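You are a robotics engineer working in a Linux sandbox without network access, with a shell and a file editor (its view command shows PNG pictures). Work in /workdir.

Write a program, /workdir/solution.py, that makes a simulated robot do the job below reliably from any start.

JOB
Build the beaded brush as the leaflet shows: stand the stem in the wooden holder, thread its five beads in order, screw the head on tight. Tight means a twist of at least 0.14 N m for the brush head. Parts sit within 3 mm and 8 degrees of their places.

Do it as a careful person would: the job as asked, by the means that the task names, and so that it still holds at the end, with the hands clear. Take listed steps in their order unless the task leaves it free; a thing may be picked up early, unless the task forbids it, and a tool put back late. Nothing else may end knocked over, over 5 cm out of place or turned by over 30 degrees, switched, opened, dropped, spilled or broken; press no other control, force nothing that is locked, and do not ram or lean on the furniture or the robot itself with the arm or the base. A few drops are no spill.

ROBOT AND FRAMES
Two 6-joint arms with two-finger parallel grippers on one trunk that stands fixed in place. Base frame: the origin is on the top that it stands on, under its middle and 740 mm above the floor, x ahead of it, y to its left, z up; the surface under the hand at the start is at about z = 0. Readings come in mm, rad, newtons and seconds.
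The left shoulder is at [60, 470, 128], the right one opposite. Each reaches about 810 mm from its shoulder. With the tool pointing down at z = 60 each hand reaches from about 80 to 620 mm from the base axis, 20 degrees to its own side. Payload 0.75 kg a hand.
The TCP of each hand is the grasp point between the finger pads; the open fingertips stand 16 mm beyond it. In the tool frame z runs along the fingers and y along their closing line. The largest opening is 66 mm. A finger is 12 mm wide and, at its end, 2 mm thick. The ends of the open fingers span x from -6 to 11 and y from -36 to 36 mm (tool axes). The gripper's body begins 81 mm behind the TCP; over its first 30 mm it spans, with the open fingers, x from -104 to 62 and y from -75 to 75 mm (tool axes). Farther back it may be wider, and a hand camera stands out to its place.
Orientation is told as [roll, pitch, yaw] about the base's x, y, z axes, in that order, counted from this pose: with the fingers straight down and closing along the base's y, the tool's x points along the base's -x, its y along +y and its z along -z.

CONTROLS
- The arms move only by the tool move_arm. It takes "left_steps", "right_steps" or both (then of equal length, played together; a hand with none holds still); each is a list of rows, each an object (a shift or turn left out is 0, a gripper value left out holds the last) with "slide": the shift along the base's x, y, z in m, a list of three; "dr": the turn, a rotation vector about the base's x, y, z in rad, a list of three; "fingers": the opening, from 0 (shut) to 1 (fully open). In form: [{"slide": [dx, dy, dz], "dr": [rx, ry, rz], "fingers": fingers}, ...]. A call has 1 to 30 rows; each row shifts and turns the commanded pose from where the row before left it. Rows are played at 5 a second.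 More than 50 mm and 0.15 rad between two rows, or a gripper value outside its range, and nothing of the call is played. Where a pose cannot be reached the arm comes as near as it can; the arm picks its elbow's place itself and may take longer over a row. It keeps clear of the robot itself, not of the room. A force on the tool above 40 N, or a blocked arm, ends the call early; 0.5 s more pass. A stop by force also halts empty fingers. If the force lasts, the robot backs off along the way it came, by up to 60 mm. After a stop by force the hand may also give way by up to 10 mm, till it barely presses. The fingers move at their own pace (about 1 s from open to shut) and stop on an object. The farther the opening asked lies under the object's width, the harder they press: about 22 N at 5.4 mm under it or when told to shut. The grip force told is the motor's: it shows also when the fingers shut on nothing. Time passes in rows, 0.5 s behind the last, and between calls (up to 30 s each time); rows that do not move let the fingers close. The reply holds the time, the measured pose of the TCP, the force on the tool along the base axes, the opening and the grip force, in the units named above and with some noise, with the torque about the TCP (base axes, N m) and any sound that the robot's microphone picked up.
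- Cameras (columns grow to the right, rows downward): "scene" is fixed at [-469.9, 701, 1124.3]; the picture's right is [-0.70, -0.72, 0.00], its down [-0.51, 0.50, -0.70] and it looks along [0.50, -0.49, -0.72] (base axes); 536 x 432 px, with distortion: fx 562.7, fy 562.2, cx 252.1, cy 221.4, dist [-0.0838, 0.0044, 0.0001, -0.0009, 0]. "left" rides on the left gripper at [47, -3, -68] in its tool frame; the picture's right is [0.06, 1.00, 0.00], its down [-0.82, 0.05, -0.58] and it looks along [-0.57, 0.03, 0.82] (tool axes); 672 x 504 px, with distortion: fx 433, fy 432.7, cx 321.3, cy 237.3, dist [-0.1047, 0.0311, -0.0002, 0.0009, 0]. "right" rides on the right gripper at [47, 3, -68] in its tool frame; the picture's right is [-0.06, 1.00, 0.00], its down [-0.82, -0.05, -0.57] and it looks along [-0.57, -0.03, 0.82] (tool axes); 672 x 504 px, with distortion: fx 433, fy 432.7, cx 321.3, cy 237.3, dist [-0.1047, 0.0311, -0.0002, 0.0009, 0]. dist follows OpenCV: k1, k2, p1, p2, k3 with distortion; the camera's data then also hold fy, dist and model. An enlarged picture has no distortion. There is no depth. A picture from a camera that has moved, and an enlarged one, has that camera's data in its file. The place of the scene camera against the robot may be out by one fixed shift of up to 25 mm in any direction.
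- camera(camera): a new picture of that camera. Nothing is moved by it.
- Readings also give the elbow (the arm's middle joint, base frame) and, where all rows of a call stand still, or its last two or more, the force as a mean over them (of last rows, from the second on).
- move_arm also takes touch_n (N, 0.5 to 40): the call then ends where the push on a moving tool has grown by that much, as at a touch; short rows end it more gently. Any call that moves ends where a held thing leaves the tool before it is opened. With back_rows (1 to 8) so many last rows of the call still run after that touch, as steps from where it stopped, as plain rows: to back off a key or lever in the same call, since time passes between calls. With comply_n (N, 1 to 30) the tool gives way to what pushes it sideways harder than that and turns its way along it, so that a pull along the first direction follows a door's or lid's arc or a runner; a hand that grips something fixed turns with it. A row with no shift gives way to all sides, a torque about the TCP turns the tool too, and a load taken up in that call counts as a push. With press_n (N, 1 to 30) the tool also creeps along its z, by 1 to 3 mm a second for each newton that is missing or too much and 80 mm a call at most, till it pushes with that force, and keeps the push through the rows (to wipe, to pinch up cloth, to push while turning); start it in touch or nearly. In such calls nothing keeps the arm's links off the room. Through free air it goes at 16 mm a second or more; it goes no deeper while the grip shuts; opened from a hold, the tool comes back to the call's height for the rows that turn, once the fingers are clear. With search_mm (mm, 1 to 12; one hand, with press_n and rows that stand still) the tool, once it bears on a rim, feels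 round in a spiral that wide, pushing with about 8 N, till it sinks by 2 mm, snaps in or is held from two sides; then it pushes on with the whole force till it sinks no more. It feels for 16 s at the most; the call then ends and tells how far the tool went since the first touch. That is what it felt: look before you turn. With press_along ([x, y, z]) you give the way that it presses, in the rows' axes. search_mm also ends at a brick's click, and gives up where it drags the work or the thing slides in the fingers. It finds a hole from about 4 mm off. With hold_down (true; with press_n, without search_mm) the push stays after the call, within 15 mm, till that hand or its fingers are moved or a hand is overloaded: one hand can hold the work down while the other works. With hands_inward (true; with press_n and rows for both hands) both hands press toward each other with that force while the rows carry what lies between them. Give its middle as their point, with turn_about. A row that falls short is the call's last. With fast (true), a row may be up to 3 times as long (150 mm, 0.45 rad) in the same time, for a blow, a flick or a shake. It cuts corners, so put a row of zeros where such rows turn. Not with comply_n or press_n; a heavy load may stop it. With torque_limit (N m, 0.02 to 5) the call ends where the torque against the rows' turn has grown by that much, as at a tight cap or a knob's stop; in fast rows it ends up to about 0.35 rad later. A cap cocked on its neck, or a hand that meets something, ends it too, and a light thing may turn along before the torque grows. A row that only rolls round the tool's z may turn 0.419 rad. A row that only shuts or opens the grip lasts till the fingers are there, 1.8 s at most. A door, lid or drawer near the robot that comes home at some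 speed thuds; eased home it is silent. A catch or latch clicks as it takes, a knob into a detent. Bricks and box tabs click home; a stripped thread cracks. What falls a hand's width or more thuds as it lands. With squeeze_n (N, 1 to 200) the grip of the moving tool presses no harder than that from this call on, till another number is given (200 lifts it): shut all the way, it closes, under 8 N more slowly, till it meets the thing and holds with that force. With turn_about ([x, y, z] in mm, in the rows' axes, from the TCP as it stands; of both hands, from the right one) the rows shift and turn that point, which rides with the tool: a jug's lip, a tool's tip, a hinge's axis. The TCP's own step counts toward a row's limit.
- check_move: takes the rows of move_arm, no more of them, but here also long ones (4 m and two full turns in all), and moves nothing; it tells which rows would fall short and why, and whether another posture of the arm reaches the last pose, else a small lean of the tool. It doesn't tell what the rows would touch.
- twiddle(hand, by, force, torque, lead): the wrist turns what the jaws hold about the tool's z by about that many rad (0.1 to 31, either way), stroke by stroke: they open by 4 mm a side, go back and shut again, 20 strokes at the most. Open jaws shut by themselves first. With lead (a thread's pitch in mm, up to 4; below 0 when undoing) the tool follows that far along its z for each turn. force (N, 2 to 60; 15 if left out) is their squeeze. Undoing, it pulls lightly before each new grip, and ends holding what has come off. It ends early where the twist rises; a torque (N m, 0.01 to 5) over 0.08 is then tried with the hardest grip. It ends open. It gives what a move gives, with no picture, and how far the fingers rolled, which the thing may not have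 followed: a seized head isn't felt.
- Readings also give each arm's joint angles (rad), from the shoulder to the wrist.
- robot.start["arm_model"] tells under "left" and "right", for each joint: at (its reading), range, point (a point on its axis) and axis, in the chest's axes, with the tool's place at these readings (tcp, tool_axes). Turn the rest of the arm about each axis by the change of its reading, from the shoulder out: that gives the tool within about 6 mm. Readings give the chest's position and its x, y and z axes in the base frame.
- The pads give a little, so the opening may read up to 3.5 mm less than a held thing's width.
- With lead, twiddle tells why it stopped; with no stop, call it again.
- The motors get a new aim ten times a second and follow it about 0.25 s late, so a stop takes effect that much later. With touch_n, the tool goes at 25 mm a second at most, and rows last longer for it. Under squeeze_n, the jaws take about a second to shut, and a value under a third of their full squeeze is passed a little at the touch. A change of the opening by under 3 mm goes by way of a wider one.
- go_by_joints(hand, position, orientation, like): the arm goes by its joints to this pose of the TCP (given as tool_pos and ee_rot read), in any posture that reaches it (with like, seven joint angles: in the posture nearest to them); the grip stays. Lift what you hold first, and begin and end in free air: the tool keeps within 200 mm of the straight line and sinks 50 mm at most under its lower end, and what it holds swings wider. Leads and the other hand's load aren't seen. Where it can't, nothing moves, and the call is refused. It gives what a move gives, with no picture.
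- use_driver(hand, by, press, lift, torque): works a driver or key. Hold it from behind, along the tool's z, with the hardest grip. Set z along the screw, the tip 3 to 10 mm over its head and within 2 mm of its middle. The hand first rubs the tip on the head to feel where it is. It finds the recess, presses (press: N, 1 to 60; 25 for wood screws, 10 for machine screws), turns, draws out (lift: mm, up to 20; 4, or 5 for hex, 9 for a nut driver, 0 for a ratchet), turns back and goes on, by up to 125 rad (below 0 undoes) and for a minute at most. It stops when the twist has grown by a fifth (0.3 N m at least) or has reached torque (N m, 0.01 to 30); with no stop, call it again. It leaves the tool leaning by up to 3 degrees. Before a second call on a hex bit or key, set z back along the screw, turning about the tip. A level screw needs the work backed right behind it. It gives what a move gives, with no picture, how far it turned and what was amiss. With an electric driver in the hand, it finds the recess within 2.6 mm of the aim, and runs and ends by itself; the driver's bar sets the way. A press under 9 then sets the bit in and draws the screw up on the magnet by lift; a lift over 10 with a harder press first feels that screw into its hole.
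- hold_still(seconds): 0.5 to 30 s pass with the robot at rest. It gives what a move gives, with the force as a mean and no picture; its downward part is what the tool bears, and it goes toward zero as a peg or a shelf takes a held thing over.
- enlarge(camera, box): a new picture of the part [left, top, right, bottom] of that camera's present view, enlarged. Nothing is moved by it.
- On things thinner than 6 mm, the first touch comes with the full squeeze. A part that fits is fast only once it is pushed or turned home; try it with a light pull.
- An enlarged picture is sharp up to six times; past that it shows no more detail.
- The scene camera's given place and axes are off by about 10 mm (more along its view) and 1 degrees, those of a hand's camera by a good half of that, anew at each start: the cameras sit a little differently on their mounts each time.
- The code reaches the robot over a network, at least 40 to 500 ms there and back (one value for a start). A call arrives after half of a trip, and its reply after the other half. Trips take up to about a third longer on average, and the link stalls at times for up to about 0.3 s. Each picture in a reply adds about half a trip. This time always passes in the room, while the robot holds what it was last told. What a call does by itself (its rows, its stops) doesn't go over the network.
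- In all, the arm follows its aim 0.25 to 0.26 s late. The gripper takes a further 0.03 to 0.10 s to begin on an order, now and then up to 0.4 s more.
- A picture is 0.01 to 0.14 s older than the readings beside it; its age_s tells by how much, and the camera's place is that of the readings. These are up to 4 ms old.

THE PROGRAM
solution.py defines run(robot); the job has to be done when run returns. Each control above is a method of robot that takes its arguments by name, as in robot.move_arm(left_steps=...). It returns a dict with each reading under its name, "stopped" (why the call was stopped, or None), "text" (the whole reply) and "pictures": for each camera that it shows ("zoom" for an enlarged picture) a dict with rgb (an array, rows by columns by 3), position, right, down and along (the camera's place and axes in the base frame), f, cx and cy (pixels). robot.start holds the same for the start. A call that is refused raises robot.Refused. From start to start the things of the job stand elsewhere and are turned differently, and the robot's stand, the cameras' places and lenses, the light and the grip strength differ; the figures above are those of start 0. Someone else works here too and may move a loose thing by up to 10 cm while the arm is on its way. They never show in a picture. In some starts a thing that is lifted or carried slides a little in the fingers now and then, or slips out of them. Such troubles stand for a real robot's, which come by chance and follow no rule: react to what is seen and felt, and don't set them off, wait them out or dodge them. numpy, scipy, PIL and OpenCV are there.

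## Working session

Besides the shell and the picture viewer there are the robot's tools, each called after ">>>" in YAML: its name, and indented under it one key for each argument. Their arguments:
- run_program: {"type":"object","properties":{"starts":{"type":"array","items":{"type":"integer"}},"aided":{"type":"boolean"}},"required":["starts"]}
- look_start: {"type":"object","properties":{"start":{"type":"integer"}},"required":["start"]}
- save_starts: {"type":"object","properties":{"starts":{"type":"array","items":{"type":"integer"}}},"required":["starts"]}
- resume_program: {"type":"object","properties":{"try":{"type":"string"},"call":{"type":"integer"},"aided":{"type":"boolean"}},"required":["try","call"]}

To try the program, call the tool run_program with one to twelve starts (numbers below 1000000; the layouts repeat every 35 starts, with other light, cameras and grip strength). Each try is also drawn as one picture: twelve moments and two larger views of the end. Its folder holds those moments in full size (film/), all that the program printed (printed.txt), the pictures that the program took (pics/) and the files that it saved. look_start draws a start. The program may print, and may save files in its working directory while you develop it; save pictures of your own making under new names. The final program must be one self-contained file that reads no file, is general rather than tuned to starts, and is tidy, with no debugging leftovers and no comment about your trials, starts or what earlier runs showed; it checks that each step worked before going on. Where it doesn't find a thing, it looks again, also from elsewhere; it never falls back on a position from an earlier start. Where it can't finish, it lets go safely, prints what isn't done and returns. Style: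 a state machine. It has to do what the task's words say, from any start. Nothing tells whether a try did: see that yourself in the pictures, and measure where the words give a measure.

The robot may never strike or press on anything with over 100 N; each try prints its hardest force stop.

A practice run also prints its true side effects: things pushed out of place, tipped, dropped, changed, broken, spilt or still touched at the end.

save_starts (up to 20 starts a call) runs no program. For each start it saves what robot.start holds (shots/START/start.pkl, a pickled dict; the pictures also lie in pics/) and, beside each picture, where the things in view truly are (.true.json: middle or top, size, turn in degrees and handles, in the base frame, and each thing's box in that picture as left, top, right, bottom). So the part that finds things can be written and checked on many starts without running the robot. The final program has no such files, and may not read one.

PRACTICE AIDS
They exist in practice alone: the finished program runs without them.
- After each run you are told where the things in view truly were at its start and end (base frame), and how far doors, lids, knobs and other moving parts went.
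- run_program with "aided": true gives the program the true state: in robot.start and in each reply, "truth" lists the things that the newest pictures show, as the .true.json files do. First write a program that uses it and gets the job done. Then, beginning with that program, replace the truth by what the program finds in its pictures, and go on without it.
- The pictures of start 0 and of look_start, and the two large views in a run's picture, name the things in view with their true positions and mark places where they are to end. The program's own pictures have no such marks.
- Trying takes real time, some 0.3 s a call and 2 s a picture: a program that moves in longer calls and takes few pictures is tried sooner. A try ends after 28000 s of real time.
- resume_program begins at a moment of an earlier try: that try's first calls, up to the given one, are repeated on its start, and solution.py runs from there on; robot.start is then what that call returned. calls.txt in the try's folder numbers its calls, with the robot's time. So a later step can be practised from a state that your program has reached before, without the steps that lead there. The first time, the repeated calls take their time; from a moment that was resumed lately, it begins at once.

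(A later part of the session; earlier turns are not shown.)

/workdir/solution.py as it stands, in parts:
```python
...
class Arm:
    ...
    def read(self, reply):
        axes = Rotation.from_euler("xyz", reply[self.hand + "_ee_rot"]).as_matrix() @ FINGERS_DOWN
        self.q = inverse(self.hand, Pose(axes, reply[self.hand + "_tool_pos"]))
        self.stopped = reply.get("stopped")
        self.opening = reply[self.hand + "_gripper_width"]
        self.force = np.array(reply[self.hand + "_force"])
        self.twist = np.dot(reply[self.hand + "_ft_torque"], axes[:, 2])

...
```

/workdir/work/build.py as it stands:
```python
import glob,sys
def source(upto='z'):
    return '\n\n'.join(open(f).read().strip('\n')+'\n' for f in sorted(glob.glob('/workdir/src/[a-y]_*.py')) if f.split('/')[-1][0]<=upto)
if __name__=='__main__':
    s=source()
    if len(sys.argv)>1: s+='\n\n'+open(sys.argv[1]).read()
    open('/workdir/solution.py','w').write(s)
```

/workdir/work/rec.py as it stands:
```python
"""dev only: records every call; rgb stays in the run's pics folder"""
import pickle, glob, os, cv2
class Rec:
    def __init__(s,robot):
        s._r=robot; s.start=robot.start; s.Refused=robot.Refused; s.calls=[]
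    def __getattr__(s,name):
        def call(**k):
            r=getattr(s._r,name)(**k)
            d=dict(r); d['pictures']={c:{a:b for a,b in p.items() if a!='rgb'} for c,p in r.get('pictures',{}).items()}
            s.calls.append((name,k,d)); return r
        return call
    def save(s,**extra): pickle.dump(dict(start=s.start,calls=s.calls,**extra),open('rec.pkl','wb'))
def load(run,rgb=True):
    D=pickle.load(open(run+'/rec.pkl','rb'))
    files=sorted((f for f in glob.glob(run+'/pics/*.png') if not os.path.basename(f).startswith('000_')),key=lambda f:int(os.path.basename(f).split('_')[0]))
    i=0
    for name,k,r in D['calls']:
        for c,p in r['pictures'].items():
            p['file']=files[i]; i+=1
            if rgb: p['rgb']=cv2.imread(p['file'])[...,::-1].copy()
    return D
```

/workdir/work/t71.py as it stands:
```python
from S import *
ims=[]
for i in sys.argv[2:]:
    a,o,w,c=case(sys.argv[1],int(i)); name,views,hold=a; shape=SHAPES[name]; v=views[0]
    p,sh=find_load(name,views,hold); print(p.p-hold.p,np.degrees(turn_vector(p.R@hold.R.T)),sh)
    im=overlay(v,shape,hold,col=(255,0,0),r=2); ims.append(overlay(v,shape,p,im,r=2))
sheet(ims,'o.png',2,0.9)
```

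```bash
cd /workdir && cat src/f_world.py
```

```text
# --------------------------------------------------------------------------
# What is on the table
# --------------------------------------------------------------------------

def first_marks(views):
    """The things of a colour of their own, found in the views of rigs that are still far off."""
    marks = {}
    for name, area in (("teal bead", 330), ("purple bead", 330), ("pink bead", 380), ("orange bead", 330),
                       ("holder", 3800)):
        colour, height = next(iter(SHAPES[name].skin)), SHAPES[name].high
        seen = [(view, uv, place) for view in views
                for uv, place in sightings(view, colour, height, area, sizes=(0.6, 1.5))]
        if seen:
            places = np.array([place for _, _, place in seen])
            near = norm(places[:, None] - places, axis=2) < 60
            group = np.nonzero(near[near.sum(1).argmax()])[0]
            if len(group) > 1:
                marks[name] = np.median(places[group], 0), (height, height + 10), [seen[i][:2] for i in group]
    return marks


def flat(x, y, yaw, z=0.0):
    return Pose(about(2, yaw), [x, y, z])


def best_flat_pose(views, colour, points, weights, start, stages, blockers=()):
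    """The place and yaw at which points of weight 1 show a colour and those of weight -1 the table.

    stages: (reach, step) of the shifts and (reach, step) of the yaw, from coarse to fine.
    """
    best = np.array(start, float)
    for shift, yaw in stages:
        poses = best + grid(shift, shift, yaw)
        places = points @ about(2, poses[:, 2]).transpose(0, 2, 1) + poses[:, None] * [1, 1, 0]
        score, shown = np.zeros(len(poses)), np.ones(len(poses))
        for view in views:
            free = view.frame.copy()
            for solid in [*view.fingers, *blockers]:
                if view.camera.local(solid.corners)[:, 2].min() > 1:
                    cv2.fillConvexPoly(free, cv2.convexHull(view.project(solid.corners).astype(np.int32)), 0)
            signs = cv2.blur((view.likeness(colour) - view.likeness("table")) * free, (5, 5))
            values = sample(signs, view.project(places)) * weights
            score += np.where(values < 0, 2 * values, values).sum(1)
            shown += abs(values).sum(1)
        best = poses[score.argmax()]
    return flat(*best), (score / shown)[score.argmax()]


def find_leaflet(views):
    row = np.linspace(PANEL[0] + [0, 4, 0], PANEL[1] - [0, 4, 0], 9)
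    rise = np.array([0.02, 0.08, 0.16, 0.3, 0.5, 0.75])[:, None, None] * (PANEL[3] - PANEL[0])
    paper = (row + rise).reshape(-1, 3)
    table = np.vstack([row - [7, 0, 0], (PANEL[:2] * [1, 1.025, 1] + rise[:3]).reshape(-1, 3)])
    points, weights = np.vstack([paper, table]), np.r_[np.ones(len(paper)), -1.5 * np.ones(len(table))]
    stages = [((300, 30), (0.6, 0.2)), ((48, 8), (0.2, 0.05)), ((10, 2), (0.045, 0.015))]
    pose, score = best_flat_pose(views, "pale", points, weights, (470, 0, 0), stages)
    return pose if score > 0.5 else None


def ground_map(views, colour, height, blockers, step=5):
    """The places on the table, and how well all views agree on a colour there at some height."""
    xs, ys = np.arange(-100, 620, step), np.arange(-480, 480, step)
    places = np.stack(np.meshgrid(xs, ys, [height], indexing="ij"), -1)[:, :, 0].astype(float)
    total, count = np.zeros(places.shape[:2]), np.full(places.shape[:2], 0.3)
    for view in views:
        seen = view.sees(places, blockers)
        total += seen * sample(view.likeness(colour), view.project(places))
        count += seen
    return places, total / count


def find_boards(views, blockers):
    """The poses of the two wooden boards, by their sizes; a board that is not seen is left out."""
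    places, wood = ground_map(views, "wood", 14, blockers)
    boards = {}
    for name, (length, width, height) in BOARDS.items():
        half, best = np.array([length, width]), (0, None)
        for yaw in np.arange(0, np.pi, np.pi / 18):
            inside = np.all(abs(grid((120, 5), (120, 5)) @ about(2, yaw)[:2, :2]) < half, 1).reshape(49, 49)
            cover = cv2.filter2D(wood, -1, inside / inside.sum(), borderType=cv2.BORDER_CONSTANT)
            if cover.max() > best[0]:
                best = cover.max(), (*places.reshape(-1, 3)[cover.argmax(), :2], yaw)
        if best[0] < 0.3:
            continue
        rim = Wire(loop(rectangle((-length, length), (-width, width), height))).edges(None, 40)[0]
        outward = np.where(abs(rim[:, :2]) > half - 0.01, np.sign(rim[:, :2]), 0) @ np.eye(2, 3)
        points = np.vstack([rim - 4 * outward, rim + 4 * outward - height * UP])
        stages = [((12, 3), (0.15, 0.05)), ((3, 1), (0.045, 0.015))]
        boards[name] = best_flat_pose(views, "wood", points, np.repeat([1, -1], len(rim)), best[1], stages,
                                      blockers)[0]
        wood[np.all(abs(boards[name].local(places)[..., :2]) < half + 8, -1)] = 0
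    return boards


def attitudes(tilts, spins=(0.0,), steps=24):
    """Axes that lean by each tilt towards all sides, each turned about itself by each spin."""
    return np.array([about(2, way) @ about(1, tilt) @ about(2, spin) for tilt in tilts for spin in spins
                     for way in (np.arange(steps) * 2 * np.pi / steps if tilt else [0.0])])


def ways_to_rest(name):
    """How a thing may rest: the colour and area of a patch on it, how far along its axis that patch
    lies from its middle, how high it is, and the thing's possible axes."""
    upright, lying = attitudes([0]), attitudes([np.pi / 2])
    if name == "head":
        return [("pale", 600, 22, 56.5, upright), ("pale", 500, 22, 15, lying),
                ("pale", 500, 22, 25, attitudes([1.35]))]
    if name == "stem":
        return [("brown", 450, 6, 24, upright), ("brown", 600, 0, 10, lying)]
    return [(next(iter(SHAPES[name].skin)), 3800 if name == "holder" else 350, 0, SHAPES[name].high, upright)]


def centre_by_colour(views, shape, pose, blockers, reach, doubt=0.3):
    """Shift a pose by up to about reach to where the shape's colours show best; also gives the score."""
    for step in (reach / 2, reach / 5):
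        places = pose.p + cube(2.1 * step, step)
        scores = colour_match(views, shape, np.repeat(pose.R[None], len(places), 0), places, blockers, doubt)
        pose = Pose(pose.R, places[scores.argmax()])
    return pose, scores.max()


def levelled(pose):
    """The same round thing, its frame turned about its axis till the y axis lies level."""
    x, y, z = pose.axis
    return Pose(about(2, np.arctan2(y, x)) @ about(1, np.arccos(np.clip(z, -1, 1))), pose.p)


def study(name, views, rough, blockers):
    """The exact pose of a thing in close views, whichever way it rests near a rough pose."""
    shape = SHAPES[name]
    spins = np.arange(0, shape.period, np.pi / 12) if shape.period else [0.0]
    groups = [(attitudes([0], spins), 8)]
    if "bead" in name:
        groups += [(attitudes(tilts, spins), 4) for tilts in ([np.pi / 2], [0.3, 0.55], [0.8, 1.05, 1.3])]
    elif rough.axis[2] < 0.95 and name == "stem":
        groups = [(attitudes([tilt], spins[::2], 42), 6) for tilt in (1.35, 1.6, 1.8, 2.0)]
    elif rough.axis[2] < 0.95:
        groups = [([about(2, way) @ rough.R @ about(1, tilt) for way in np.arange(-3, 4) * 0.1
                    for tilt in np.arange(-2, 3) * 0.12], 6)]
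    fits = []
    for group, reach in groups:
        coarse = [best_by_edges(views, shape, Pose(R, rough.p), cube(reach, 2), 1.3, blockers=blockers) for R in group]
        for pose, _ in best_of(coarse, 3):
            standing = pose.axis[2] > 0.999
            pose = best_by_edges(views, shape, pose, cube(2, 1), 0.7, blockers=blockers)[0]
            agreed = made_to_agree(views, shape, pose, blockers) if shape.bore else views
            pose, share = refine(agreed, shape, pose, [2, 2, 2, *[0.01 if standing else 0.15] * 2, 0.15],
                                 (2.0, 1.2, 1.2, 0.8, 0.5, 0.35), blockers=blockers)
            fits.append((pose, share + 0.03 * standing + 0.2 * sum(bore_shades(agreed, shape, pose)) / len(views)))
    pose = best_of(fits)[0][0]
    return pose if shape.period else levelled(pose)


def shows(name, views, pose, blockers):
    """Whether a thing with this pose shows in two views at least, by its edges and by its colours."""
    shape, likeness, showing = SHAPES[name], [], set()
    for view in views:
        for colour, skin in shape.skin.items():
            points, normals = pose.place(skin[:, 0]), skin[:, 1] @ pose.R.T
            seen = ((normals * unit(view.camera.p - points)).sum(1) > 0.4) & view.sees(points, blockers)
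            if seen.sum() > 5:
                likeness += list(sample(view.likeness(colour), view.project(points[seen])))
                showing.add(view)
    edges = best_by_edges(views, shape, pose, cube(0, 1), 0.5, blockers=blockers)[1]
    return len(showing) > 1 and np.mean(likeness) > 0.3 and edges > 0.36


def sharpen(name, views, pose, blockers, reach):
    """Measure the pose of a thing anew, which is known to within reach; None if it is not there."""
    shape, tilt = SHAPES[name], 0.01 if pose.axis[2] > 0.998 else 0.08
    rough = best_by_edges(views, shape, pose, cube(reach, 1), 0.7, blockers=blockers)[0]
    blockers = [solid.at(Pose(np.eye(3), rough.p - pose.p)) for solid in blockers]
    pose = refine(views, shape, rough, [2, 2, 2, tilt, tilt, 0.08], blockers=blockers)[0]
    return pose if shows(name, views, pose, blockers) else None


def find_load(name, views, hold):
    """The pose of a held part in the tool's frame, which may have slid or swung; and its share of edges."""
    shape, spread, slides = SHAPES[name], [2, 0.5, 2, 0.06, 0.1, 0.06], grid((10, 0.8), (0, 1), (14, 0.8))

    def likeliest(fits, cost):
        return max(fits, key=lambda fit: fit[1] - cost * angle_between(fit[0].axis, hold.axis))

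    swings = [Pose(about(1, angle), PAD - about(1, angle) @ PAD) @ hold for angle in np.arange(-0.6, 0.61, 0.06)]
    slid = likeliest([best_by_edges(views, shape, pose, slides, 0.5) for pose in swings], 0.15)[0]
    stayed, moved = (refine(views, shape, pose, spread) for pose in (hold, slid))
    pose, share = likeliest([stayed, (moved[0], moved[1] - 0.03)], 0.3)
    if min(bore_shades(views, shape, pose), default=1) < 0.2:
        pose = refine(views, shape, study(name, views, pose, []) @ FLIP, spread)[0]
    return pose, share


def tip_rays(view, place, reach):
    """The directions near a place in which a view shows the rod's threaded end best, with their scores."""
    across = turn_onto(UP, unit(place - view.camera.p))[:, :2].T
    places = place + grid((reach, 0.2), (reach, 0.2)) @ across
    shifts = (view.project(places) - view.project(place))[:, None]
    points, tangents = TIP.edges(view.camera.p - place, 48)
    uv, normals = view.across(place + points, tangents)
    inside = view.project(place - 3.1 * UP + grid((1, 0.5), (1, 0.5), (2.4, 1.2))[::2])
    scores = (view.edginess(uv + shifts, normals * 0.25 * view.scale(place)).mean(1)
              * sample(view.likeness("steel"), inside + shifts).mean(1))
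    rays = []
    for _ in range(4):
        away = norm(places - places[scores.argmax()], axis=1)
        tip = np.average(places, 0, (away < 0.7) * (scores - 0.8 * scores.max()).clip(1e-9))
        if view.sees(tip[None])[0]:
            rays.append((unit(tip - view.camera.p), scores.max()))
        scores[away < 1.0] = 0
    return rays


def find_tip(views, place, reach):
    """Where the rod ends, within reach of a place; None if it is not there."""
    eyes, fits = np.array([view.camera.p for view in views]), [(None, 0.3)]
    for rays in product(*(tip_rays(view, place, reach) for view in views)):
        directions, scores = map(np.array, zip(*rays))
        tip, miss = closest_point(eyes, directions)
        if norm(tip - place) < 1.3 * reach and miss < 1.0:
            fits.append((tip, (scores.min() + scores.mean()) / 2 - 0.05 * miss - 0.008 * norm(tip - place)))
    return best_of(fits)[0][0]


class World:
    """The poses of the things on the table, as far as they are known."""

    LOOSE = ("head", "stem", "pink bead", "teal bead", "purple bead", "orange bead", "gold bead", "white bead",
             "black bead")

    def __init__(self):
        self.poses = {}

    def solids(self, without=()):
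        things = [(name, pose) for name, pose in self.poses.items() if name not in without]
        things += [("arm", flat(*SHOULDER[hand][:2], 0)) for hand in HANDS]
        return [solid.at(pose) for name, pose in things for solid in BODIES[name]]

    def blockers(self, without=()):
        """The larger solids, which may hide a thing from a camera."""
        return [solid.at(pose.moved(-2 * UP)) for name, pose in self.poses.items() if name not in without
                for solid in BODIES[name][:3 if name == "trunk" else 1]]

    def level(self, place):
        """The height of what a loose thing would stand on at a place."""
        for name in ("holder", *BOARDS):
            if name in self.poses:
                body = BODIES[name][0].at(self.poses[name])
                if body.distance(np.array([[*place[:2], body.middle[2]]]))[0] < 0:
                    return body.corners[:, 2].max()
        return 0.0

    def put(self, name, pose):
        """Note a pose, set down on what the thing rests on."""
        level = 0.0 if name == "holder" else self.level(pose.p)
        levels = HOLE_FLOOR if name == "stem" and level == BOARDS["stem board"][2] else 0.0, level
        rise = min(np.array(levels) - SHAPES[name].lowest(pose), key=abs)
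        self.poses[name] = pose.moved(rise * UP) if abs(rise) < 9 else pose

    def guesses(self, name, views):
        """Poses (axes and places) that a thing could have, by the patches of colour in the views."""
        axes, places = [np.zeros((0, 3, 3))], [np.zeros((0, 3))]
        for colour, area, offset, height, turns in ways_to_rest(name):
            found = []
            for view in views:
                for pixel, place in sightings(view, colour, height, area):
                    place = view.on_level(pixel, height + self.level(view.on_level(pixel, height + 10)))
                    if all(norm(place - other) > 2.5 for other in found):
                        found.append(place)
                        axes.append(turns)
                        places.append(place - offset * turns[:, :, 2])
        return np.concatenate(axes), np.concatenate(places)

    def candidates(self, name, views):
        """Rough poses that a thing may have by the colours in some views, the likeliest first."""
        shape, blockers, doubt = SHAPES[name], self.blockers([name]), 0.2 + 0.08 * len(views)
        poses = [self.poses[name]] if name in self.poses else []
        if name == "stem" and "stem board" in self.poses:
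            poses += [self.poses["stem board"] @ flat(x, 0, 0, HOLE_FLOOR - shape.low) for x in (-30, 30)]
        axes, places = self.guesses(name, views)
        free = np.all([solid.distance(places) > 0 for solid in blockers], 0)
        axes, places = axes[free], places[free]
        scores = colour_match(views, shape, axes, places, blockers, doubt)
        for _ in range(3):
            if scores.max(initial=0) > 0.05:
                poses.append(Pose(axes[scores.argmax()], places[scores.argmax()]))
                scores[norm(places - poses[-1].p, axis=1) < 15] = 0
        fits = best_of([centre_by_colour(views, shape, pose, blockers, 4.0, doubt) for pose in poses], 3)
        return [pose for pose, score in fits if score > 0.2]

    def recognise(self, name, views):
        """The exact pose of a thing in close views, where it was or nearby; None if it does not show."""
        blockers = self.blockers([name])
        for rough in [self.poses[name], *self.candidates(name, views)]:
            pose = study(name, views, rough, blockers)
            if shows(name, views, pose, blockers):
                return pose
        return None

    def take_stock(self, views, fitted):
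        """Find all things but the fitted parts in the views of a survey."""
        loose = [name for name in self.LOOSE if name not in fitted]
        for name in loose + list(BOARDS):
            self.poses.pop(name, None)
        self.poses["trunk"] = refine(views, SHAPES["trunk"], flat(0, 0, 0, 20), [4, 4, 0, 0, 0, 0], (5, 3, 2))[0]
        leaflet = find_leaflet(views)
        if leaflet:
            self.poses["leaflet"] = leaflet
        self.poses.update(find_boards(views, self.blockers()))
        for name in ["holder"] * ("holder" not in self.poses) + loose:
            for pose in self.candidates(name, views)[:1]:
                self.put(name, pose)
```

```bash
cd /workdir/work && export OMP_NUM_THREADS=1 OPENBLAS_NUM_THREADS=1 && python3 t71.py 025_start33 57
```

```text
[-1.08  0.54  0.19] [-0.83  1.74 -0.98] 0.33151358571259415
```

View /workdir/work/o.png

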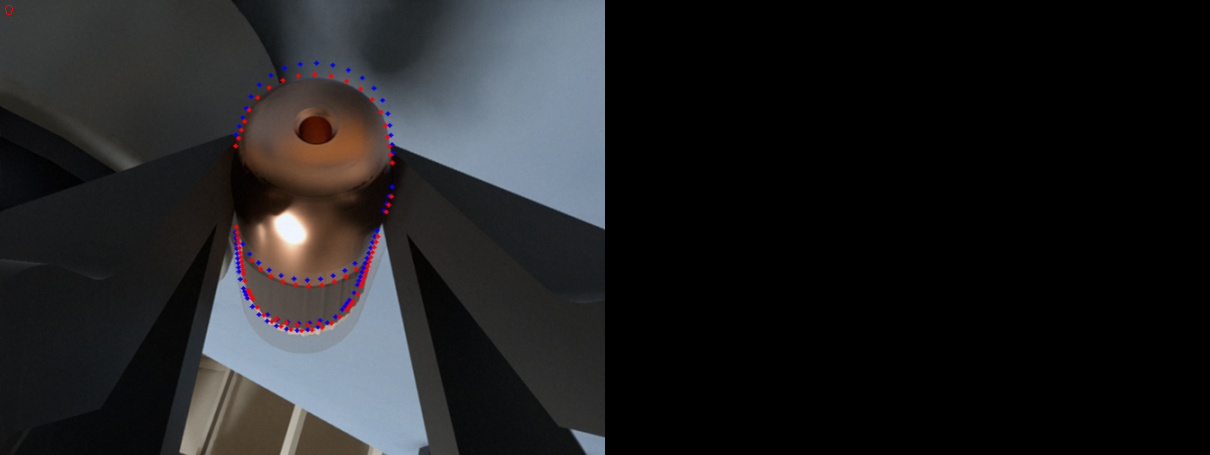

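```bash
cd /workdir && python3 work/build.py work/dev.py && python3 -c "import ast;ast.parse(open('solution.py').read())"
```

```text
(no output)
```

>>> run_program:
  starts: [105,138,132,133,135,124]
  aided: true

```text
start 105: the program ran to its end; ended at 966 s after 607 calls; force stops 0; side effects: none; picture: runs/034_start105/film.png
truly, at the start (base frame, mm): brush stem middle [240.0, -150.0, 68.0], turned -80.0 degrees; teal bead middle [246.0, -65.0, 9.0], turned 41.0 degrees; white bead middle [50.0, 209.0, 7.0], turned 92.0 degrees; pink bead middle [78.0, -111.0, 10.0], turned -174.0 degrees; gold bead middle [143.0, -29.0, 11.0], turned -158.0 degrees; purple bead middle [106.0, -172.0, 9.0], turned 105.0 degrees; brush head middle [174.0, -338.0, 35.0], turned 41.0 degrees; parts board middle [246.0, -180.0, 12.0], turned -80.0 degrees; leaflet middle [449.0, -47.0, 133.0], turned -83.0 degrees; orange bead middle [195.0, 210.0, 19.0], turned -90.0 degrees
truly, at the end (base frame, mm): brush stem middle [180.0, -50.0, 72.0], turned 88.0 degrees; teal bead middle [180.0, -50.0, 55.0], turned 53.0 degrees; white bead middle [180.0, -51.0, 70.0], turned 40.0 degrees; pink bead middle [180.0, -50.0, 87.0], turned -139.0 degrees; gold bead middle [180.0, -51.0, 103.0], turned 106.0 degrees; purple bead middle [180.0, -50.0, 118.0], turned -171.0 degrees; brush head middle [180.0, -50.0, 161.0], turned 146.0 degrees; orange bead middle [195.0, 210.0, 19.0], turned -90.0 degrees; black bead middle [145.0, 185.0, 17.0], turned -90.0 degrees; parts board middle [245.0, -180.0, 12.0], turned -79.0 degrees; parts board middle [170.0, 160.0, 9.0], turned -90.0 degrees
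The brush is built.

start 138: the program ran to its end; ended at 852 s after 615 calls; force stops 0; side effects: none; picture: runs/034_start138/film.png
truly, at the start (base frame, mm): brush stem middle [228.0, -294.0, 68.0], turned -91.0 degrees; teal bead middle [20.0, 224.0, 9.0], turned 30.0 degrees; white bead middle [259.0, -215.0, 7.0], turned 122.0 degrees; pink bead middle [62.0, 269.0, 10.0], turned 15.0 degrees; gold bead middle [194.0, 290.0, 6.0], turned -72.0 degrees; purple bead middle [271.0, 57.0, 9.0], turned 29.0 degrees; brush head middle [65.0, -28.0, 15.0], turned 138.0 degrees; leaflet middle [474.0, -88.0, 133.0], turned -98.0 degrees; parts board middle [227.0, -324.0, 12.0], turned -91.0 degrees; orange bead middle [195.0, 160.0, 19.0], turned -90.0 degrees; parts board middle [170.0, 110.0, 9.0], turned -90.0 degrees; black bead middle [145.0, 135.0, 17.0], turned -90.0 degrees
truly, at the end (base frame, mm): brush stem middle [180.0, -100.0, 72.0], turned 146.0 degrees; teal bead middle [179.0, -100.0, 55.0], turned -57.0 degrees; white bead middle [180.0, -101.0, 70.0], turned -96.0 degrees; pink bead middle [180.0, -101.0, 87.0], turned -96.0 degrees; gold bead middle [180.0, -100.0, 103.0], turned 169.0 degrees; purple bead middle [180.0, -100.0, 118.0], turned -2.0 degrees; brush head middle [180.0, -100.0, 161.0], turned -104.0 degrees; parts board middle [225.0, -325.0, 12.0], turned -90.0 degrees; orange bead middle [195.0, 160.0, 19.0], turned -90.0 degrees; black bead middle [145.0, 135.0, 17.0], turned -90.0 degrees
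The brush is built.

start 132: the program ran to its end; ended at 856 s after 586 calls; force stops 0; side effects: none; picture: runs/034_start132/film.png
truly, at the start (base frame, mm): brush stem middle [173.0, -285.0, 68.0], turned -122.0 degrees; teal bead middle [263.0, 27.0, 9.0], turned -57.0 degrees; white bead middle [292.0, -73.0, 7.0], turned -75.0 degrees; pink bead middle [254.0, 114.0, 10.0], turned -71.0 degrees; gold bead middle [236.0, -151.0, 6.0], turned 81.0 degrees; purple bead middle [9.0, -99.0, 9.0], turned 50.0 degrees; brush head middle [168.0, -17.0, 18.0], turned 4.0 degrees; leaflet middle [449.0, -217.0, 133.0], turned -94.0 degrees; parts board middle [157.0, -310.0, 12.0], turned -122.0 degrees; orange bead middle [195.0, 160.0, 19.0], turned -90.0 degrees
truly, at the end (base frame, mm): brush stem middle [180.0, -100.0, 72.0], turned 86.0 degrees; teal bead middle [179.0, -100.0, 55.0], turned -21.0 degrees; white bead middle [179.0, -100.0, 70.0], turned -86.0 degrees; pink bead middle [180.0, -100.0, 87.0], turned 9.0 degrees; gold bead middle [180.0, -100.0, 103.0], turned 29.0 degrees; purple bead middle [180.0, -100.0, 118.0], turned 55.0 degrees; brush head middle [180.0, -100.0, 161.0], turned 90.0 degrees; parts board middle [157.0, -310.0, 12.0], turned -122.0 degrees; leaflet middle [449.0, -217.0, 133.0], turned -94.0 degrees; orange bead middle [195.0, 161.0, 19.0], turned -90.0 degrees; black bead middle [145.0, 136.0, 17.0], turned -90.0 degrees
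The brush is built.

start 133: the program ran to its end; ended at 882 s after 650 calls; force stops 0; side effects: none; picture: runs/034_start133/film.png
truly, at the start (base frame, mm): brush stem middle [143.0, -226.0, 68.0], turned -95.0 degrees; teal bead middle [353.0, 114.0, 9.0], turned 147.0 degrees; white bead middle [116.0, 88.0, 7.0], turned 172.0 degrees; pink bead middle [89.0, -54.0, 10.0], turned 170.0 degrees; gold bead middle [317.0, -4.0, 6.0], turned -173.0 degrees; purple bead middle [133.0, -63.0, 9.0], turned -105.0 degrees; brush head middle [215.0, -218.0, 15.0], turned -81.0 degrees; parts board middle [141.0, -256.0, 12.0], turned -95.0 degrees; leaflet middle [505.0, -99.0, 133.0], turned -90.0 degrees; orange bead middle [245.0, 210.0, 19.0], turned -90.0 degrees; black bead middle [195.0, 185.0, 17.0], turned -90.0 degrees
truly, at the end (base frame, mm): brush stem middle [230.0, -50.0, 72.0], turned 27.0 degrees; teal bead middle [230.0, -50.0, 55.0], turned 88.0 degrees; white bead middle [230.0, -50.0, 70.0], turned 141.0 degrees; pink bead middle [230.0, -50.0, 87.0], turned -109.0 degrees; gold bead middle [230.0, -50.0, 103.0], turned 160.0 degrees; purple bead middle [230.0, -50.0, 118.0], turned -101.0 degrees; brush head middle [230.0, -50.0, 161.0], turned 73.0 degrees; parts board middle [140.0, -256.0, 12.0], turned -94.0 degrees; orange bead middle [245.0, 210.0, 19.0], turned -90.0 degrees; black bead middle [195.0, 185.0, 17.0], turned -90.0 degrees; parts board middle [220.0, 160.0, 9.0], turned -90.0 degrees
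head: it did not go in
head: it did not go in
The brush is built.

start 135: the program ran to its end; ended at 756 s after 570 calls; force stops 0; side effects: none; picture: runs/034_start135/film.png
truly, at the start (base frame, mm): brush stem middle [257.0, -257.0, 68.0], turned -94.0 degrees; teal bead middle [340.0, -38.0, 9.0], turned -13.0 degrees; white bead middle [133.0, -212.0, 7.0], turned 115.0 degrees; pink bead middle [108.0, 156.0, 10.0], turned -66.0 degrees; gold bead middle [261.0, -125.0, 6.0], turned -79.0 degrees; purple bead middle [63.0, -54.0, 9.0], turned -66.0 degrees; brush head middle [322.0, 10.0, 15.0], turned -62.0 degrees; parts board middle [255.0, -286.0, 12.0], turned -94.0 degrees; orange bead middle [245.0, 210.0, 19.0], turned -90.0 degrees; leaflet middle [487.0, -82.0, 133.0], turned -93.0 degrees; black bead middle [195.0, 185.0, 17.0], turned -90.0 degrees; parts board middle [220.0, 160.0, 9.0], turned -90.0 degrees
truly, at the end (base frame, mm): brush stem middle [230.0, -50.0, 72.0], turned -92.0 degrees; teal bead middle [230.0, -50.0, 55.0], turned -31.0 degrees; white bead middle [230.0, -49.0, 70.0], turned 57.0 degrees; pink bead middle [230.0, -50.0, 87.0], turned -124.0 degrees; gold bead middle [230.0, -50.0, 103.0], turned -136.0 degrees; purple bead middle [230.0, -50.0, 118.0], turned 46.0 degrees; brush head middle [230.0, -50.0, 161.0], turned 109.0 degrees; parts board middle [254.0, -287.0, 12.0], turned -94.0 degrees; orange bead middle [245.0, 210.0, 19.0], turned -90.0 degrees; black bead middle [195.0, 185.0, 17.0], turned -90.0 degrees; parts board middle [220.0, 160.0, 9.0], turned -90.0 degrees
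The brush is built.

start 124: the program ran to its end; ended at 925 s after 569 calls; force stops 0; side effects: none; picture: runs/034_start124/film.png
truly, at the start (base frame, mm): brush stem middle [186.0, -290.0, 68.0], turned -76.0 degrees; teal bead middle [29.0, -185.0, 9.0], turned 41.0 degrees; white bead middle [365.0, 84.0, 7.0], turned 69.0 degrees; pink bead middle [-9.0, 91.0, 10.0], turned 110.0 degrees; gold bead middle [239.0, -23.0, 6.0], turned 62.0 degrees; purple bead middle [221.0, 243.0, 9.0], turned 154.0 degrees; brush head middle [110.0, -140.0, 35.0], turned -31.0 degrees; leaflet middle [393.0, -182.0, 133.0], turned -94.0 degrees; parts board middle [194.0, -319.0, 12.0], turned -76.0 degrees
truly, at the end (base frame, mm): brush stem middle [180.0, -100.0, 72.0], turned 147.0 degrees; teal bead middle [180.0, -100.0, 55.0], turned -120.0 degrees; white bead middle [180.0, -100.0, 70.0], turned 89.0 degrees; pink bead middle [180.0, -100.0, 87.0], turned 66.0 degrees; gold bead middle [180.0, -100.0, 103.0], turned 42.0 degrees; purple bead middle [180.0, -100.0, 118.0], turned -168.0 degrees; brush head middle [180.0, -100.0, 161.0], turned -55.0 degrees; parts board middle [194.0, -319.0, 12.0], turned -76.0 degrees; leaflet middle [393.0, -182.0, 133.0], turned -94.0 degrees; orange bead middle [195.0, 160.0, 19.0], turned -90.0 degrees; black bead middle [145.0, 135.0, 17.0], turned -90.0 degrees
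The brush is built.
```

```bash
cd /workdir/work && python3 an.py '034*'; grep -n "head" ../runs/034_start133/log.txt | head -5; sed -n '/INSPECT \[head/,$p' ../runs/034_start133/log.txt | cut -c1-260
```

```text
== 034_start105
   gold bead right c82 | SET_DOWN [gold bead right] call 82 t 10
   purple bead right c457 | find_load #55 d[ 1.6 -0.  -2.7] turn [0.1 1.  0.2] share 0.64
== 034_start124
== 034_start132
== 034_start133
   teal bead right c148 | lower False 11:1.2/1 7:1.0/3 7:0.4/2 7:0.5/-2 7:0.4/1 3:0.3/2 1:0.8/4 -0:0.7/4 -2:0.5/4 -6:0.5/1 -7:0.2/4 -8:0.1/5 -9:0.1/4 -16:0.2/5 -23:1.1/5 -30:1.0/5 -38:1.0/5 -43:1.
   white bead left c220 | find_tip #25 d[0.3 6.9 0. ]
   purple bead left c425 | sharpen #50 purple bead d[-0.6  6.9  1.3] tilt 2 edges 0.69
   head right c509 | find_tip #62 NONE
   head right c513 | PRINT head: it did not go in
   head right c537 | find_tip #68 NONE
   head right c537 | find_tip #69 d[-0.4 -6.2 -5.8]
   head right c541 | PRINT head: it did not go in
== 034_start135
== 034_start138
   head right c472 | SET_DOWN [head right] call 472 t 33
140:INSPECT [head left] call 476 t 37
141:    recognise #57 head [ 205.7 -223.7   11.3] tilt 90 yaw -172 edges 0.48
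143:PLAN [head right] call 488 t 38
145:APPROACH [head right] call 492 t 39
146:    sharpen #59 head d[-3.   1.2  0.6] tilt 91 edges 0.53
INSPECT [head left] call 476 t 37
    recognise #57 head [ 205.7 -223.7   11.3] tilt 90 yaw -172 edges 0.48
    truth [215.0, -218.0, 15.0] tilt 90 yaw -81.0 open 65.9 twist -0.04
PLAN [head right] call 488 t 38
    grips #58 80 right slant 1.00 open 45
APPROACH [head right] call 492 t 39
    sharpen #59 head d[-3.   1.2  0.6] tilt 91 edges 0.53
    truth [215.0, -218.0, 15.0] tilt 90 yaw -81.0 open 44.9 twist 0.03
GRASP [head right] call 502 t 39
CARRY [head right] call 505 t 39
    find_load #60 d[-0.  -0.1 -1.7] turn [-0.7 -0.5  0.2] share 0.43
    find_load #61 d[ 0.1 -0.  -0.1] turn [-0.2 -0.2  0.2] share 0.45
ALIGN [head right] call 509 t 39
    find_tip #62 NONE
    find_tip #63 d[-1.5  4.5  3.3]
INSERT [head right] call 513 t 39
    find_load #64 d[ 0.1  0.1 -0.1] turn [0.2 0.2 0.3] share 0.44
    lower False 20:0.9/5 16:0.9/5 10:0.5/2 6:0.3/4 3:0.7/2 0:0.5/4 -1:0.4/4 -1:0.6/8 -2:1.2/8 -2:1.3/8 -2:0.8/8 -2:0.4/11 -2:0.4/14
    find_load #65 d[-0.3 -0.   0.1] turn [-0.5 -0.4  0.4] share 0.43
PRINT head: it did not go in
    truth [229.0, -47.0, 168.0] tilt 0 yaw 147.0 open 28.5 twist 0.00
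CARRY [head right] call 531 t 40
    find_load #66 d[ 0.  0. -0.] turn [0.6 0.1 0.4] share 0.43
    find_load #67 d[ 0.2 -0.  -0.2] turn [ 0.5 -0.4  0.1] share 0.44
ALIGN [head right] call 537 t 40
    find_tip #68 NONE
    find_tip #69 d[-0.4 -6.2 -5.8]
INSERT [head right] call 541 t 40
    find_load #70 d[ 0. -0.  0.] turn [0.4 0.2 0.1] share 0.41
    lower False 18:1.3/4 15:1.4/4 9:0.8/2 5:1.8/4 5:1.5/2 3:0.3/4 1:0.7/5 0:0.9/8 0:1.0/8 0:0.8/11 0:0.8/12
    find_load #71 d[-0.3  0.   0.4] turn [ 0.  -0.4  0.1] share 0.38
PRINT head: it did not go in
    truth [232.0, -47.0, 168.0] tilt 1 yaw 29.0 open 28.5 twist -0.04
CARRY [head right] call 557 t 41
    find_load #72 d[0.  0.  0.1] turn [ 0.   0.3 -0. ] share 0.41
    find_load #73 d[ 0.2 -0.   0.3] turn [-0.2  1.   0. ] share 0.43
ALIGN [head right] call 562 t 41
    find_tip #74 d[2.2 2.9 3.1]
INSERT [head right] call 566 t 41
    find_load #75 d[-0.1  0.   0.2] turn [ 0.5 -0.1  0.3] share 0.45
    lower False 15:0.5/2 12:0.8/4 8:0.4/3 5:0.3/4 2:0.7/4 2:0.7/3 -1:0.8/4 -4:0.9/4 -5:0.5/5 -5:0.3/6 -5:1.6/10 -5:1.1/8 -5:0.7/8 -5:0.7/9 -5:0.6/8 -6:0.3/14
    find_load #76 d[-0.1  0.  -0.4] turn [-0.2  0.1  0.6] share 0.46
    truth [231.0, -50.0, 163.0] tilt 0 yaw 121.0 open 28.5 twist 0.24
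RELEASE [head right] call 586 t 42
    sharpen #77 head d[-0.8  1.5  1.1] tilt 0 edges 0.54
    truth [230.0, -50.0, 163.0] tilt 0 yaw 121.0 open 45.6 twist 0.02
REACH_HEAD [head right] call 591 t 42
    sharpen #78 head d[-0.8 -1.8  2.1] tilt 1 edges 0.54
    truth [230.0, -50.0, 163.0] tilt 0 yaw 121.0 open 65.9 twist -0.04
STROKE [head right] call 600 t 42
    truth [230.0, -50.0, 163.0] tilt 0 yaw 121.0 open 28.5 twist -0.01
STROKE [head right] call 610 t 42
    truth [230.0, -50.0, 163.0] tilt 0 yaw 121.0 open 28.5 twist -0.05
STROKE [head right] call 621 t 42
    truth [230.0, -50.0, 163.0] tilt 0 yaw 121.0 open 28.5 twist -0.03
STROKE [head right] call 632 t 42
    STOP stopped in row 13 (right hand): the torque grew by the amount asked; the commanded pose is now the measured on
    truth [230.0, -50.0, 163.0] tilt 0 yaw 121.0 open 28.5 twist -0.03
TIGHTEN [head right] call 642 t 42
    truth [230.0, -50.0, 163.0] tilt 0 yaw 121.0 open 28.5 twist -0.24
FINISH [head right] call 645 t 42
PRINT The brush is built.
```

View /workdir/runs/034_start133/film.png

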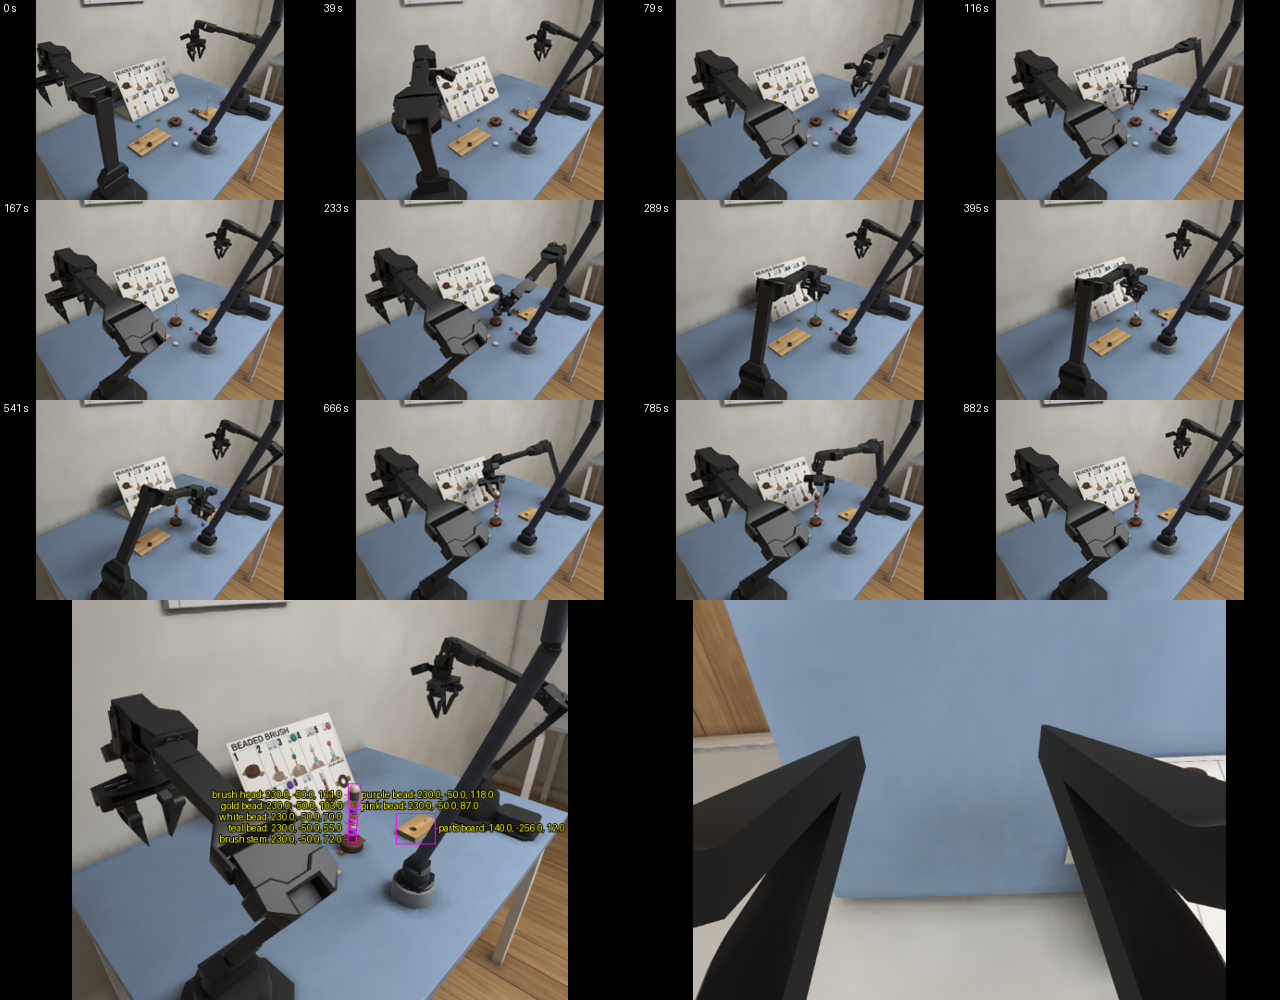

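```bash
cd /workdir/work && cat t70.py && grep -l tip_rays *.py | tail -5 && cat ../src/d_view.py
```

```text
from S import *
a,o,w,c=case(sys.argv[1],int(sys.argv[2])); name,views,pose,blockers,reach=a; shape=SHAPES[name]
tilt=0.01 if pose.axis[2] > 0.998 else 0.08
p1,s=best_by_edges(views, shape, pose, cube(reach, 1), 0.7, blockers=blockers)
p2,sh=refine(views, shape, p1, [2, 2, 2, tilt, tilt, 0.08], blockers=blockers)
print(p1.p-pose.p,s,p2.p-pose.p,sh,shows(name,views,p2,blockers),best_by_edges(views, shape, p2, cube(0, 1), 0.5, blockers=blockers)[1])
ims=[]
for v in views:
    im=overlay(v,shape,pose,col=(255,0,0),r=2); im=overlay(v,shape,p2,im,r=2,blockers=blockers); ims.append(im)
    for col in shape.skin: ims.append(cv2.cvtColor(np.uint8(255*v.likeness(col)),cv2.COLOR_GRAY2BGR))
sheet(ims,'o.png',len(shape.skin)+1,0.7)
_sol.py
t35.py
t40.py
t60.py
# --------------------------------------------------------------------------
# Cameras and pictures
# --------------------------------------------------------------------------

class Rig:
    """What turns one arm's joint readings into true poses of its tool and camera.

    errors: six joint offsets, the shift of the arm's base and the turn of the camera on its mount.
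    fingertips: the point between the fingertips, in the camera's frame.
    """

    SPREAD = np.array([0.03] * 3 + [0.06] * 3 + [6.0] * 3 + [0.01] * 3)

    def __init__(self, hand, start):
        self.hand = hand
        self.lens = start["pictures"][hand]
        tool = Pose(np.array(start["arm_model"][hand]["tool_axes"]).T, start[hand + "_tool_pos"])
        self.told_mount = tool.inverse() @ self.told_camera(self.lens)
        self.errors = np.zeros(12)
        self.fingertips = self.told_mount.local(FINGERTIPS)
        self.gains = np.ones(3)

    @staticmethod
    def told_camera(picture):
        axes = np.column_stack([picture["right"], picture["down"], picture["along"]])
        return Pose(Rotation.from_matrix(axes).as_matrix(), picture["position"])

    def mount(self, errors=None):
        R = turn((self.errors if errors is None else errors)[9:]) @ self.told_mount.R
        return Pose(R, FINGERTIPS - R @ self.fingertips)

    def tool(self, q):
        R, p = forward(self.hand, q + self.errors[:6])[:2]
        return Pose(R, p + self.errors[6:9])

    def joints(self, pose):
        """The readings at which the tool truly has this pose."""
        return inverse(self.hand, pose.moved(-self.errors[6:9])) - self.errors[:6]

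    def cameras(self, q, errors):
        """Axes and places of the camera for many readings at once."""
        R, p = forward(self.hand, q + errors[:6])[:2]
        mount = self.mount(errors)
        return R @ mount.R, p + errors[6:9] + R @ mount.p

    def balance(self, views):
        """Set the colour gains so that the table's colour comes out as (1, 1, 1)."""
        table = np.array([150, 0, 0]) + grid((150, 6), (400, 6), (0, 1))
        rgb = np.concatenate([sample(cv2.blur(view.rgb, (5, 5)), view.project(table[view.sees(table)]))
                              for view in views])
        rgb = rgb[rgb.min(1) > 40].astype(float)
        chroma = np.log(rgb[:, [0, 2]] / rgb[:, 1:2])
        centre = np.median(chroma, 0)
        for radius in (0.2, 0.1, 0.06, 0.06):
            centre = np.median(chroma[norm(chroma - centre, axis=1) < radius], 0)
        level = np.median(rgb[norm(chroma - centre, axis=1) < 0.06, 1])
        self.gains = 1 / (level * np.exp([centre[0], 0, centre[1]]))


def ramp(x, zero, one):
    return np.clip((x - zero) / (one - zero), 0, 1)


# Warmth, green tint and brightness, from red, green and blue.
OPPONENTS = np.array([[1, 0, -1], [-0.5, 1, -0.5], [0.3, 0.5, 0.2]], np.float32)

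# How well a pixel fits a colour, from the logarithms of these three against the table's.
COLOURS = {
    "teal": lambda w, t, b: ramp(t, 0.1, 0.25) * ramp(w, -0.05, -0.2),
    "purple": lambda w, t, b: ramp(t, -0.12, -0.28) * ramp(w + 0.2 * t, 0.15, 0.05),
    "pink": lambda w, t, b: ramp(t, -0.12, -0.25) * ramp(w + 0.2 * t, 0.1, 0.25) * ramp(b, -1.6, -1.2),
    "gold": lambda w, t, b: ramp(t - 0.165 * w, -0.02, 0.02) * ramp(w, 0.45, 0.75),
    "orange": lambda w, t, b: ramp(w, 1.05, 1.3) * ramp(t - 0.17 * w, 0, -0.04) * ramp(t, 0.03, 0.08),
    "wood": lambda w, t, b: ramp(w, 0.4, 0.55) * ramp(abs(t - 0.11 * w), 0.07, 0.04) * ramp(b, -1.1, -0.8),
    "brown": lambda w, t, b: ramp(w, 0.3, 0.55) * ramp(t - 0.04 * w, 0.01, -0.02) * ramp(t, -0.2, -0.12),
    "pale": lambda w, t, b: (ramp(w + 0.25 * b.clip(0, 0.5), 0.14, 0.24) * ramp(w, 0.62, 0.5)
                             * ramp(abs(t), 0.1, 0.06) * ramp(b, -0.7, -0.3)),
    "dark": lambda w, t, b: ramp(b, -0.25, -0.6) * ramp(w, 0.05, 0.15) * ramp(w, 0.7, 0.5),
    "steel": lambda w, t, b: (ramp(w, 0.08, 0.18) * ramp(w, 0.58, 0.46) * ramp(abs(t - 0.01), 0.09, 0.05)
                              * ramp(b, -1.1, -0.7)),
    "table": lambda w, t, b: ramp(abs(w), 0.17, 0.1) * ramp(abs(t), 0.09, 0.05) * ramp(b, -1.2, -0.9),
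}


def sample(image, uv):
    """Bilinear values of an image at the pixels uv[..., 2]; 0 outside."""
    flat = np.asarray(uv, np.float32).reshape(-1, 2)
    flat = np.clip(np.pad(flat, ((0, 256 - len(flat) % 256), (0, 0))), -9, 9999).reshape(-1, 256, 2)
    values = cv2.remap(image, flat, None, cv2.INTER_LINEAR).reshape((-1,) + image.shape[2:])
    return values[:uv.size // 2].reshape(uv.shape[:-1] + image.shape[2:])


class View:
    """A picture of a hand's camera, free of distortion, with the arm's readings."""

    MARGIN = 20

    def __init__(self, rig, picture, opening):
        self.rig, self.opening = rig, opening
        self.q = inverse(rig.hand, rig.told_camera(picture) @ rig.told_mount.inverse())
        self.f = picture["f"]
        self.centre = np.array([picture["cx"], picture["cy"]], float)
        self.rgb = np.asarray(picture["rgb"], np.uint8)
        self.frame = np.ones(self.rgb.shape[:2], np.float32)
        if "dist" in picture:
            lens = np.array([[self.f, 0, self.centre[0]], [0, picture["fy"], self.centre[1]], [0, 0, 1]])
            self.centre += self.MARGIN
            ideal = np.array([[self.f, 0, self.centre[0]], [0, self.f, self.centre[1]], [0, 0, 1]])
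            size = tuple(n + 2 * self.MARGIN for n in self.rgb.shape[1::-1])
            maps = cv2.initUndistortRectifyMap(lens, np.array(picture["dist"], float), None, ideal, size,
                                               cv2.CV_32FC1)
            self.rgb = cv2.remap(self.rgb, *maps, cv2.INTER_CUBIC, borderMode=cv2.BORDER_REPLICATE)
            self.frame = cv2.remap(self.frame, *maps, cv2.INTER_NEAREST)
        self.frame = cv2.erode(self.frame, np.ones((7, 7)), borderValue=0)
        self.maps = {}
        self.place()

    def place(self, tool=None):
        """Take the poses of the tool and the camera from the rig as it is now, or from a given tool."""
        self.tool = tool or self.rig.tool(self.q)
        self.camera = self.tool @ self.rig.mount()
        self.fingers = [solid.at(self.tool @ side) for side in finger_places(self.opening)
                        for solid in (FINGER, KNUCKLE)]
        return self

    @cached_property
    def image(self):
        return cv2.GaussianBlur(self.rgb.astype(np.float32), (0, 0), 0.8) * self.rig.gains.astype(np.float32)

    @cached_property
    def colours(self):
        colours = cv2.transform(np.log(self.image + 0.04), OPPONENTS)
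        coarse = colours[::8, ::8].reshape(-1, 3)
        table = coarse[COLOURS["table"](*coarse.T) > 0.5]
        if len(table) > 200:
            colours[..., 2] -= np.clip(np.median(table[:, 2]), -0.4, 0.4)
        return colours

    def likeness(self, colour):
        if colour not in self.maps:
            self.maps[colour] = COLOURS[colour](*cv2.split(self.colours)).astype(np.float32) * self.frame
        return self.maps[colour]

    def project(self, points):
        local = self.camera.local(points)
        return self.centre + self.f * local[..., :2] / np.maximum(local[..., 2:], 1.0)

    def rays(self, uv):
        xy = (np.asarray(uv, float) - self.centre) / self.f
        return unit(np.concatenate([xy, np.ones(xy.shape[:-1] + (1,))], -1)) @ self.camera.R.T

    def on_level(self, uv, z):
        """Where the rays through these pixels meet the height z."""
        eye, rays = self.camera.p, self.rays(uv)
        return eye + rays * ((z - eye[2]) / np.minimum(rays[..., 2:], -0.02))

    def scale(self, points):
        """Pixels per mm at some points."""
        return self.f / np.maximum(self.camera.local(points)[..., 2], 1.0)

    def sees(self, points, blockers=()):
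        """Which points lie in the picture, and neither behind a finger nor behind a blocker."""
        seen = sample(self.frame, self.project(points)) > 0.99
        for solid in [*self.fingers, *blockers]:
            if seen.any():
                seen[seen] = ~solid.hides(self.camera.p, points[seen], 0.6)
        return seen

    def across(self, points, tangents):
        """The pixels of some edge points, and the directions across the edges there."""
        uv = self.project(points)
        return uv, unit(self.project(points + 0.01 * tangents) - uv)[..., ::-1] * [1, -1]

    def contrast(self, points, tangents, width):
        """How clearly (0 to 1) the colours differ on the two sides of some edge points."""
        uv, normals = self.across(points, tangents)
        step = sample(self.colours, uv + width * normals) - sample(self.colours, uv - width * normals)
        step = norm(step * [1.2, 2.0, 1.0], axis=-1)
        return step / (step + 0.25)

    def edginess(self, uv, steps):
        """How much more (-1 to 1) the colours change over some steps about these pixels than square to them."""
        across, along = (norm((sample(self.colours, uv + way) - sample(self.colours, uv - way)) * [2, 3, 1], axis=-1)
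                         for way in (steps, steps[..., ::-1] * [1, -1]))
        return (across - along) / (across + along + 0.1)

    def find_edges(self, uv, normals, reach):
        """How far along the normals the clearest edge lies, within reach pixels, and how clear it is."""
        offsets = np.arange(-np.ceil(reach) - 1, np.ceil(reach) + 1.1, 0.5)
        lines = uv[:, None] + offsets[:, None] * normals[:, None]
        aside = normals[:, None, ::-1] * [1.5, -1.5]
        profile = sum(sample(self.image, lines + k * aside) for k in (-1, 0, 1)) / 3
        slope = norm((profile[:, 2:] - profile[:, :-2]) @ OPPONENTS.T * [1.2, 2.0, 1.0], axis=-1)
        slope /= profile.mean((1, 2))[:, None] + 0.15
        offsets, rows = offsets[1:-1], np.arange(len(uv))
        peak = (slope[:, 1:-1] >= slope[:, :-2]) & (slope[:, 1:-1] > slope[:, 2:])
        best = (peak * slope[:, 1:-1] * np.exp(-0.7 * (offsets[1:-1] / reach) ** 2)).argmax(1) + 1
        before, top, after = (slope[rows, best + k] for k in (-1, 0, 1))
        fine = np.clip(0.25 * (after - before) / np.maximum(2 * top - before - after, 1e-6), -0.25, 0.25)
        return offsets[best] + fine, top / (top + 0.03) * peak[rows, best - 1]
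```

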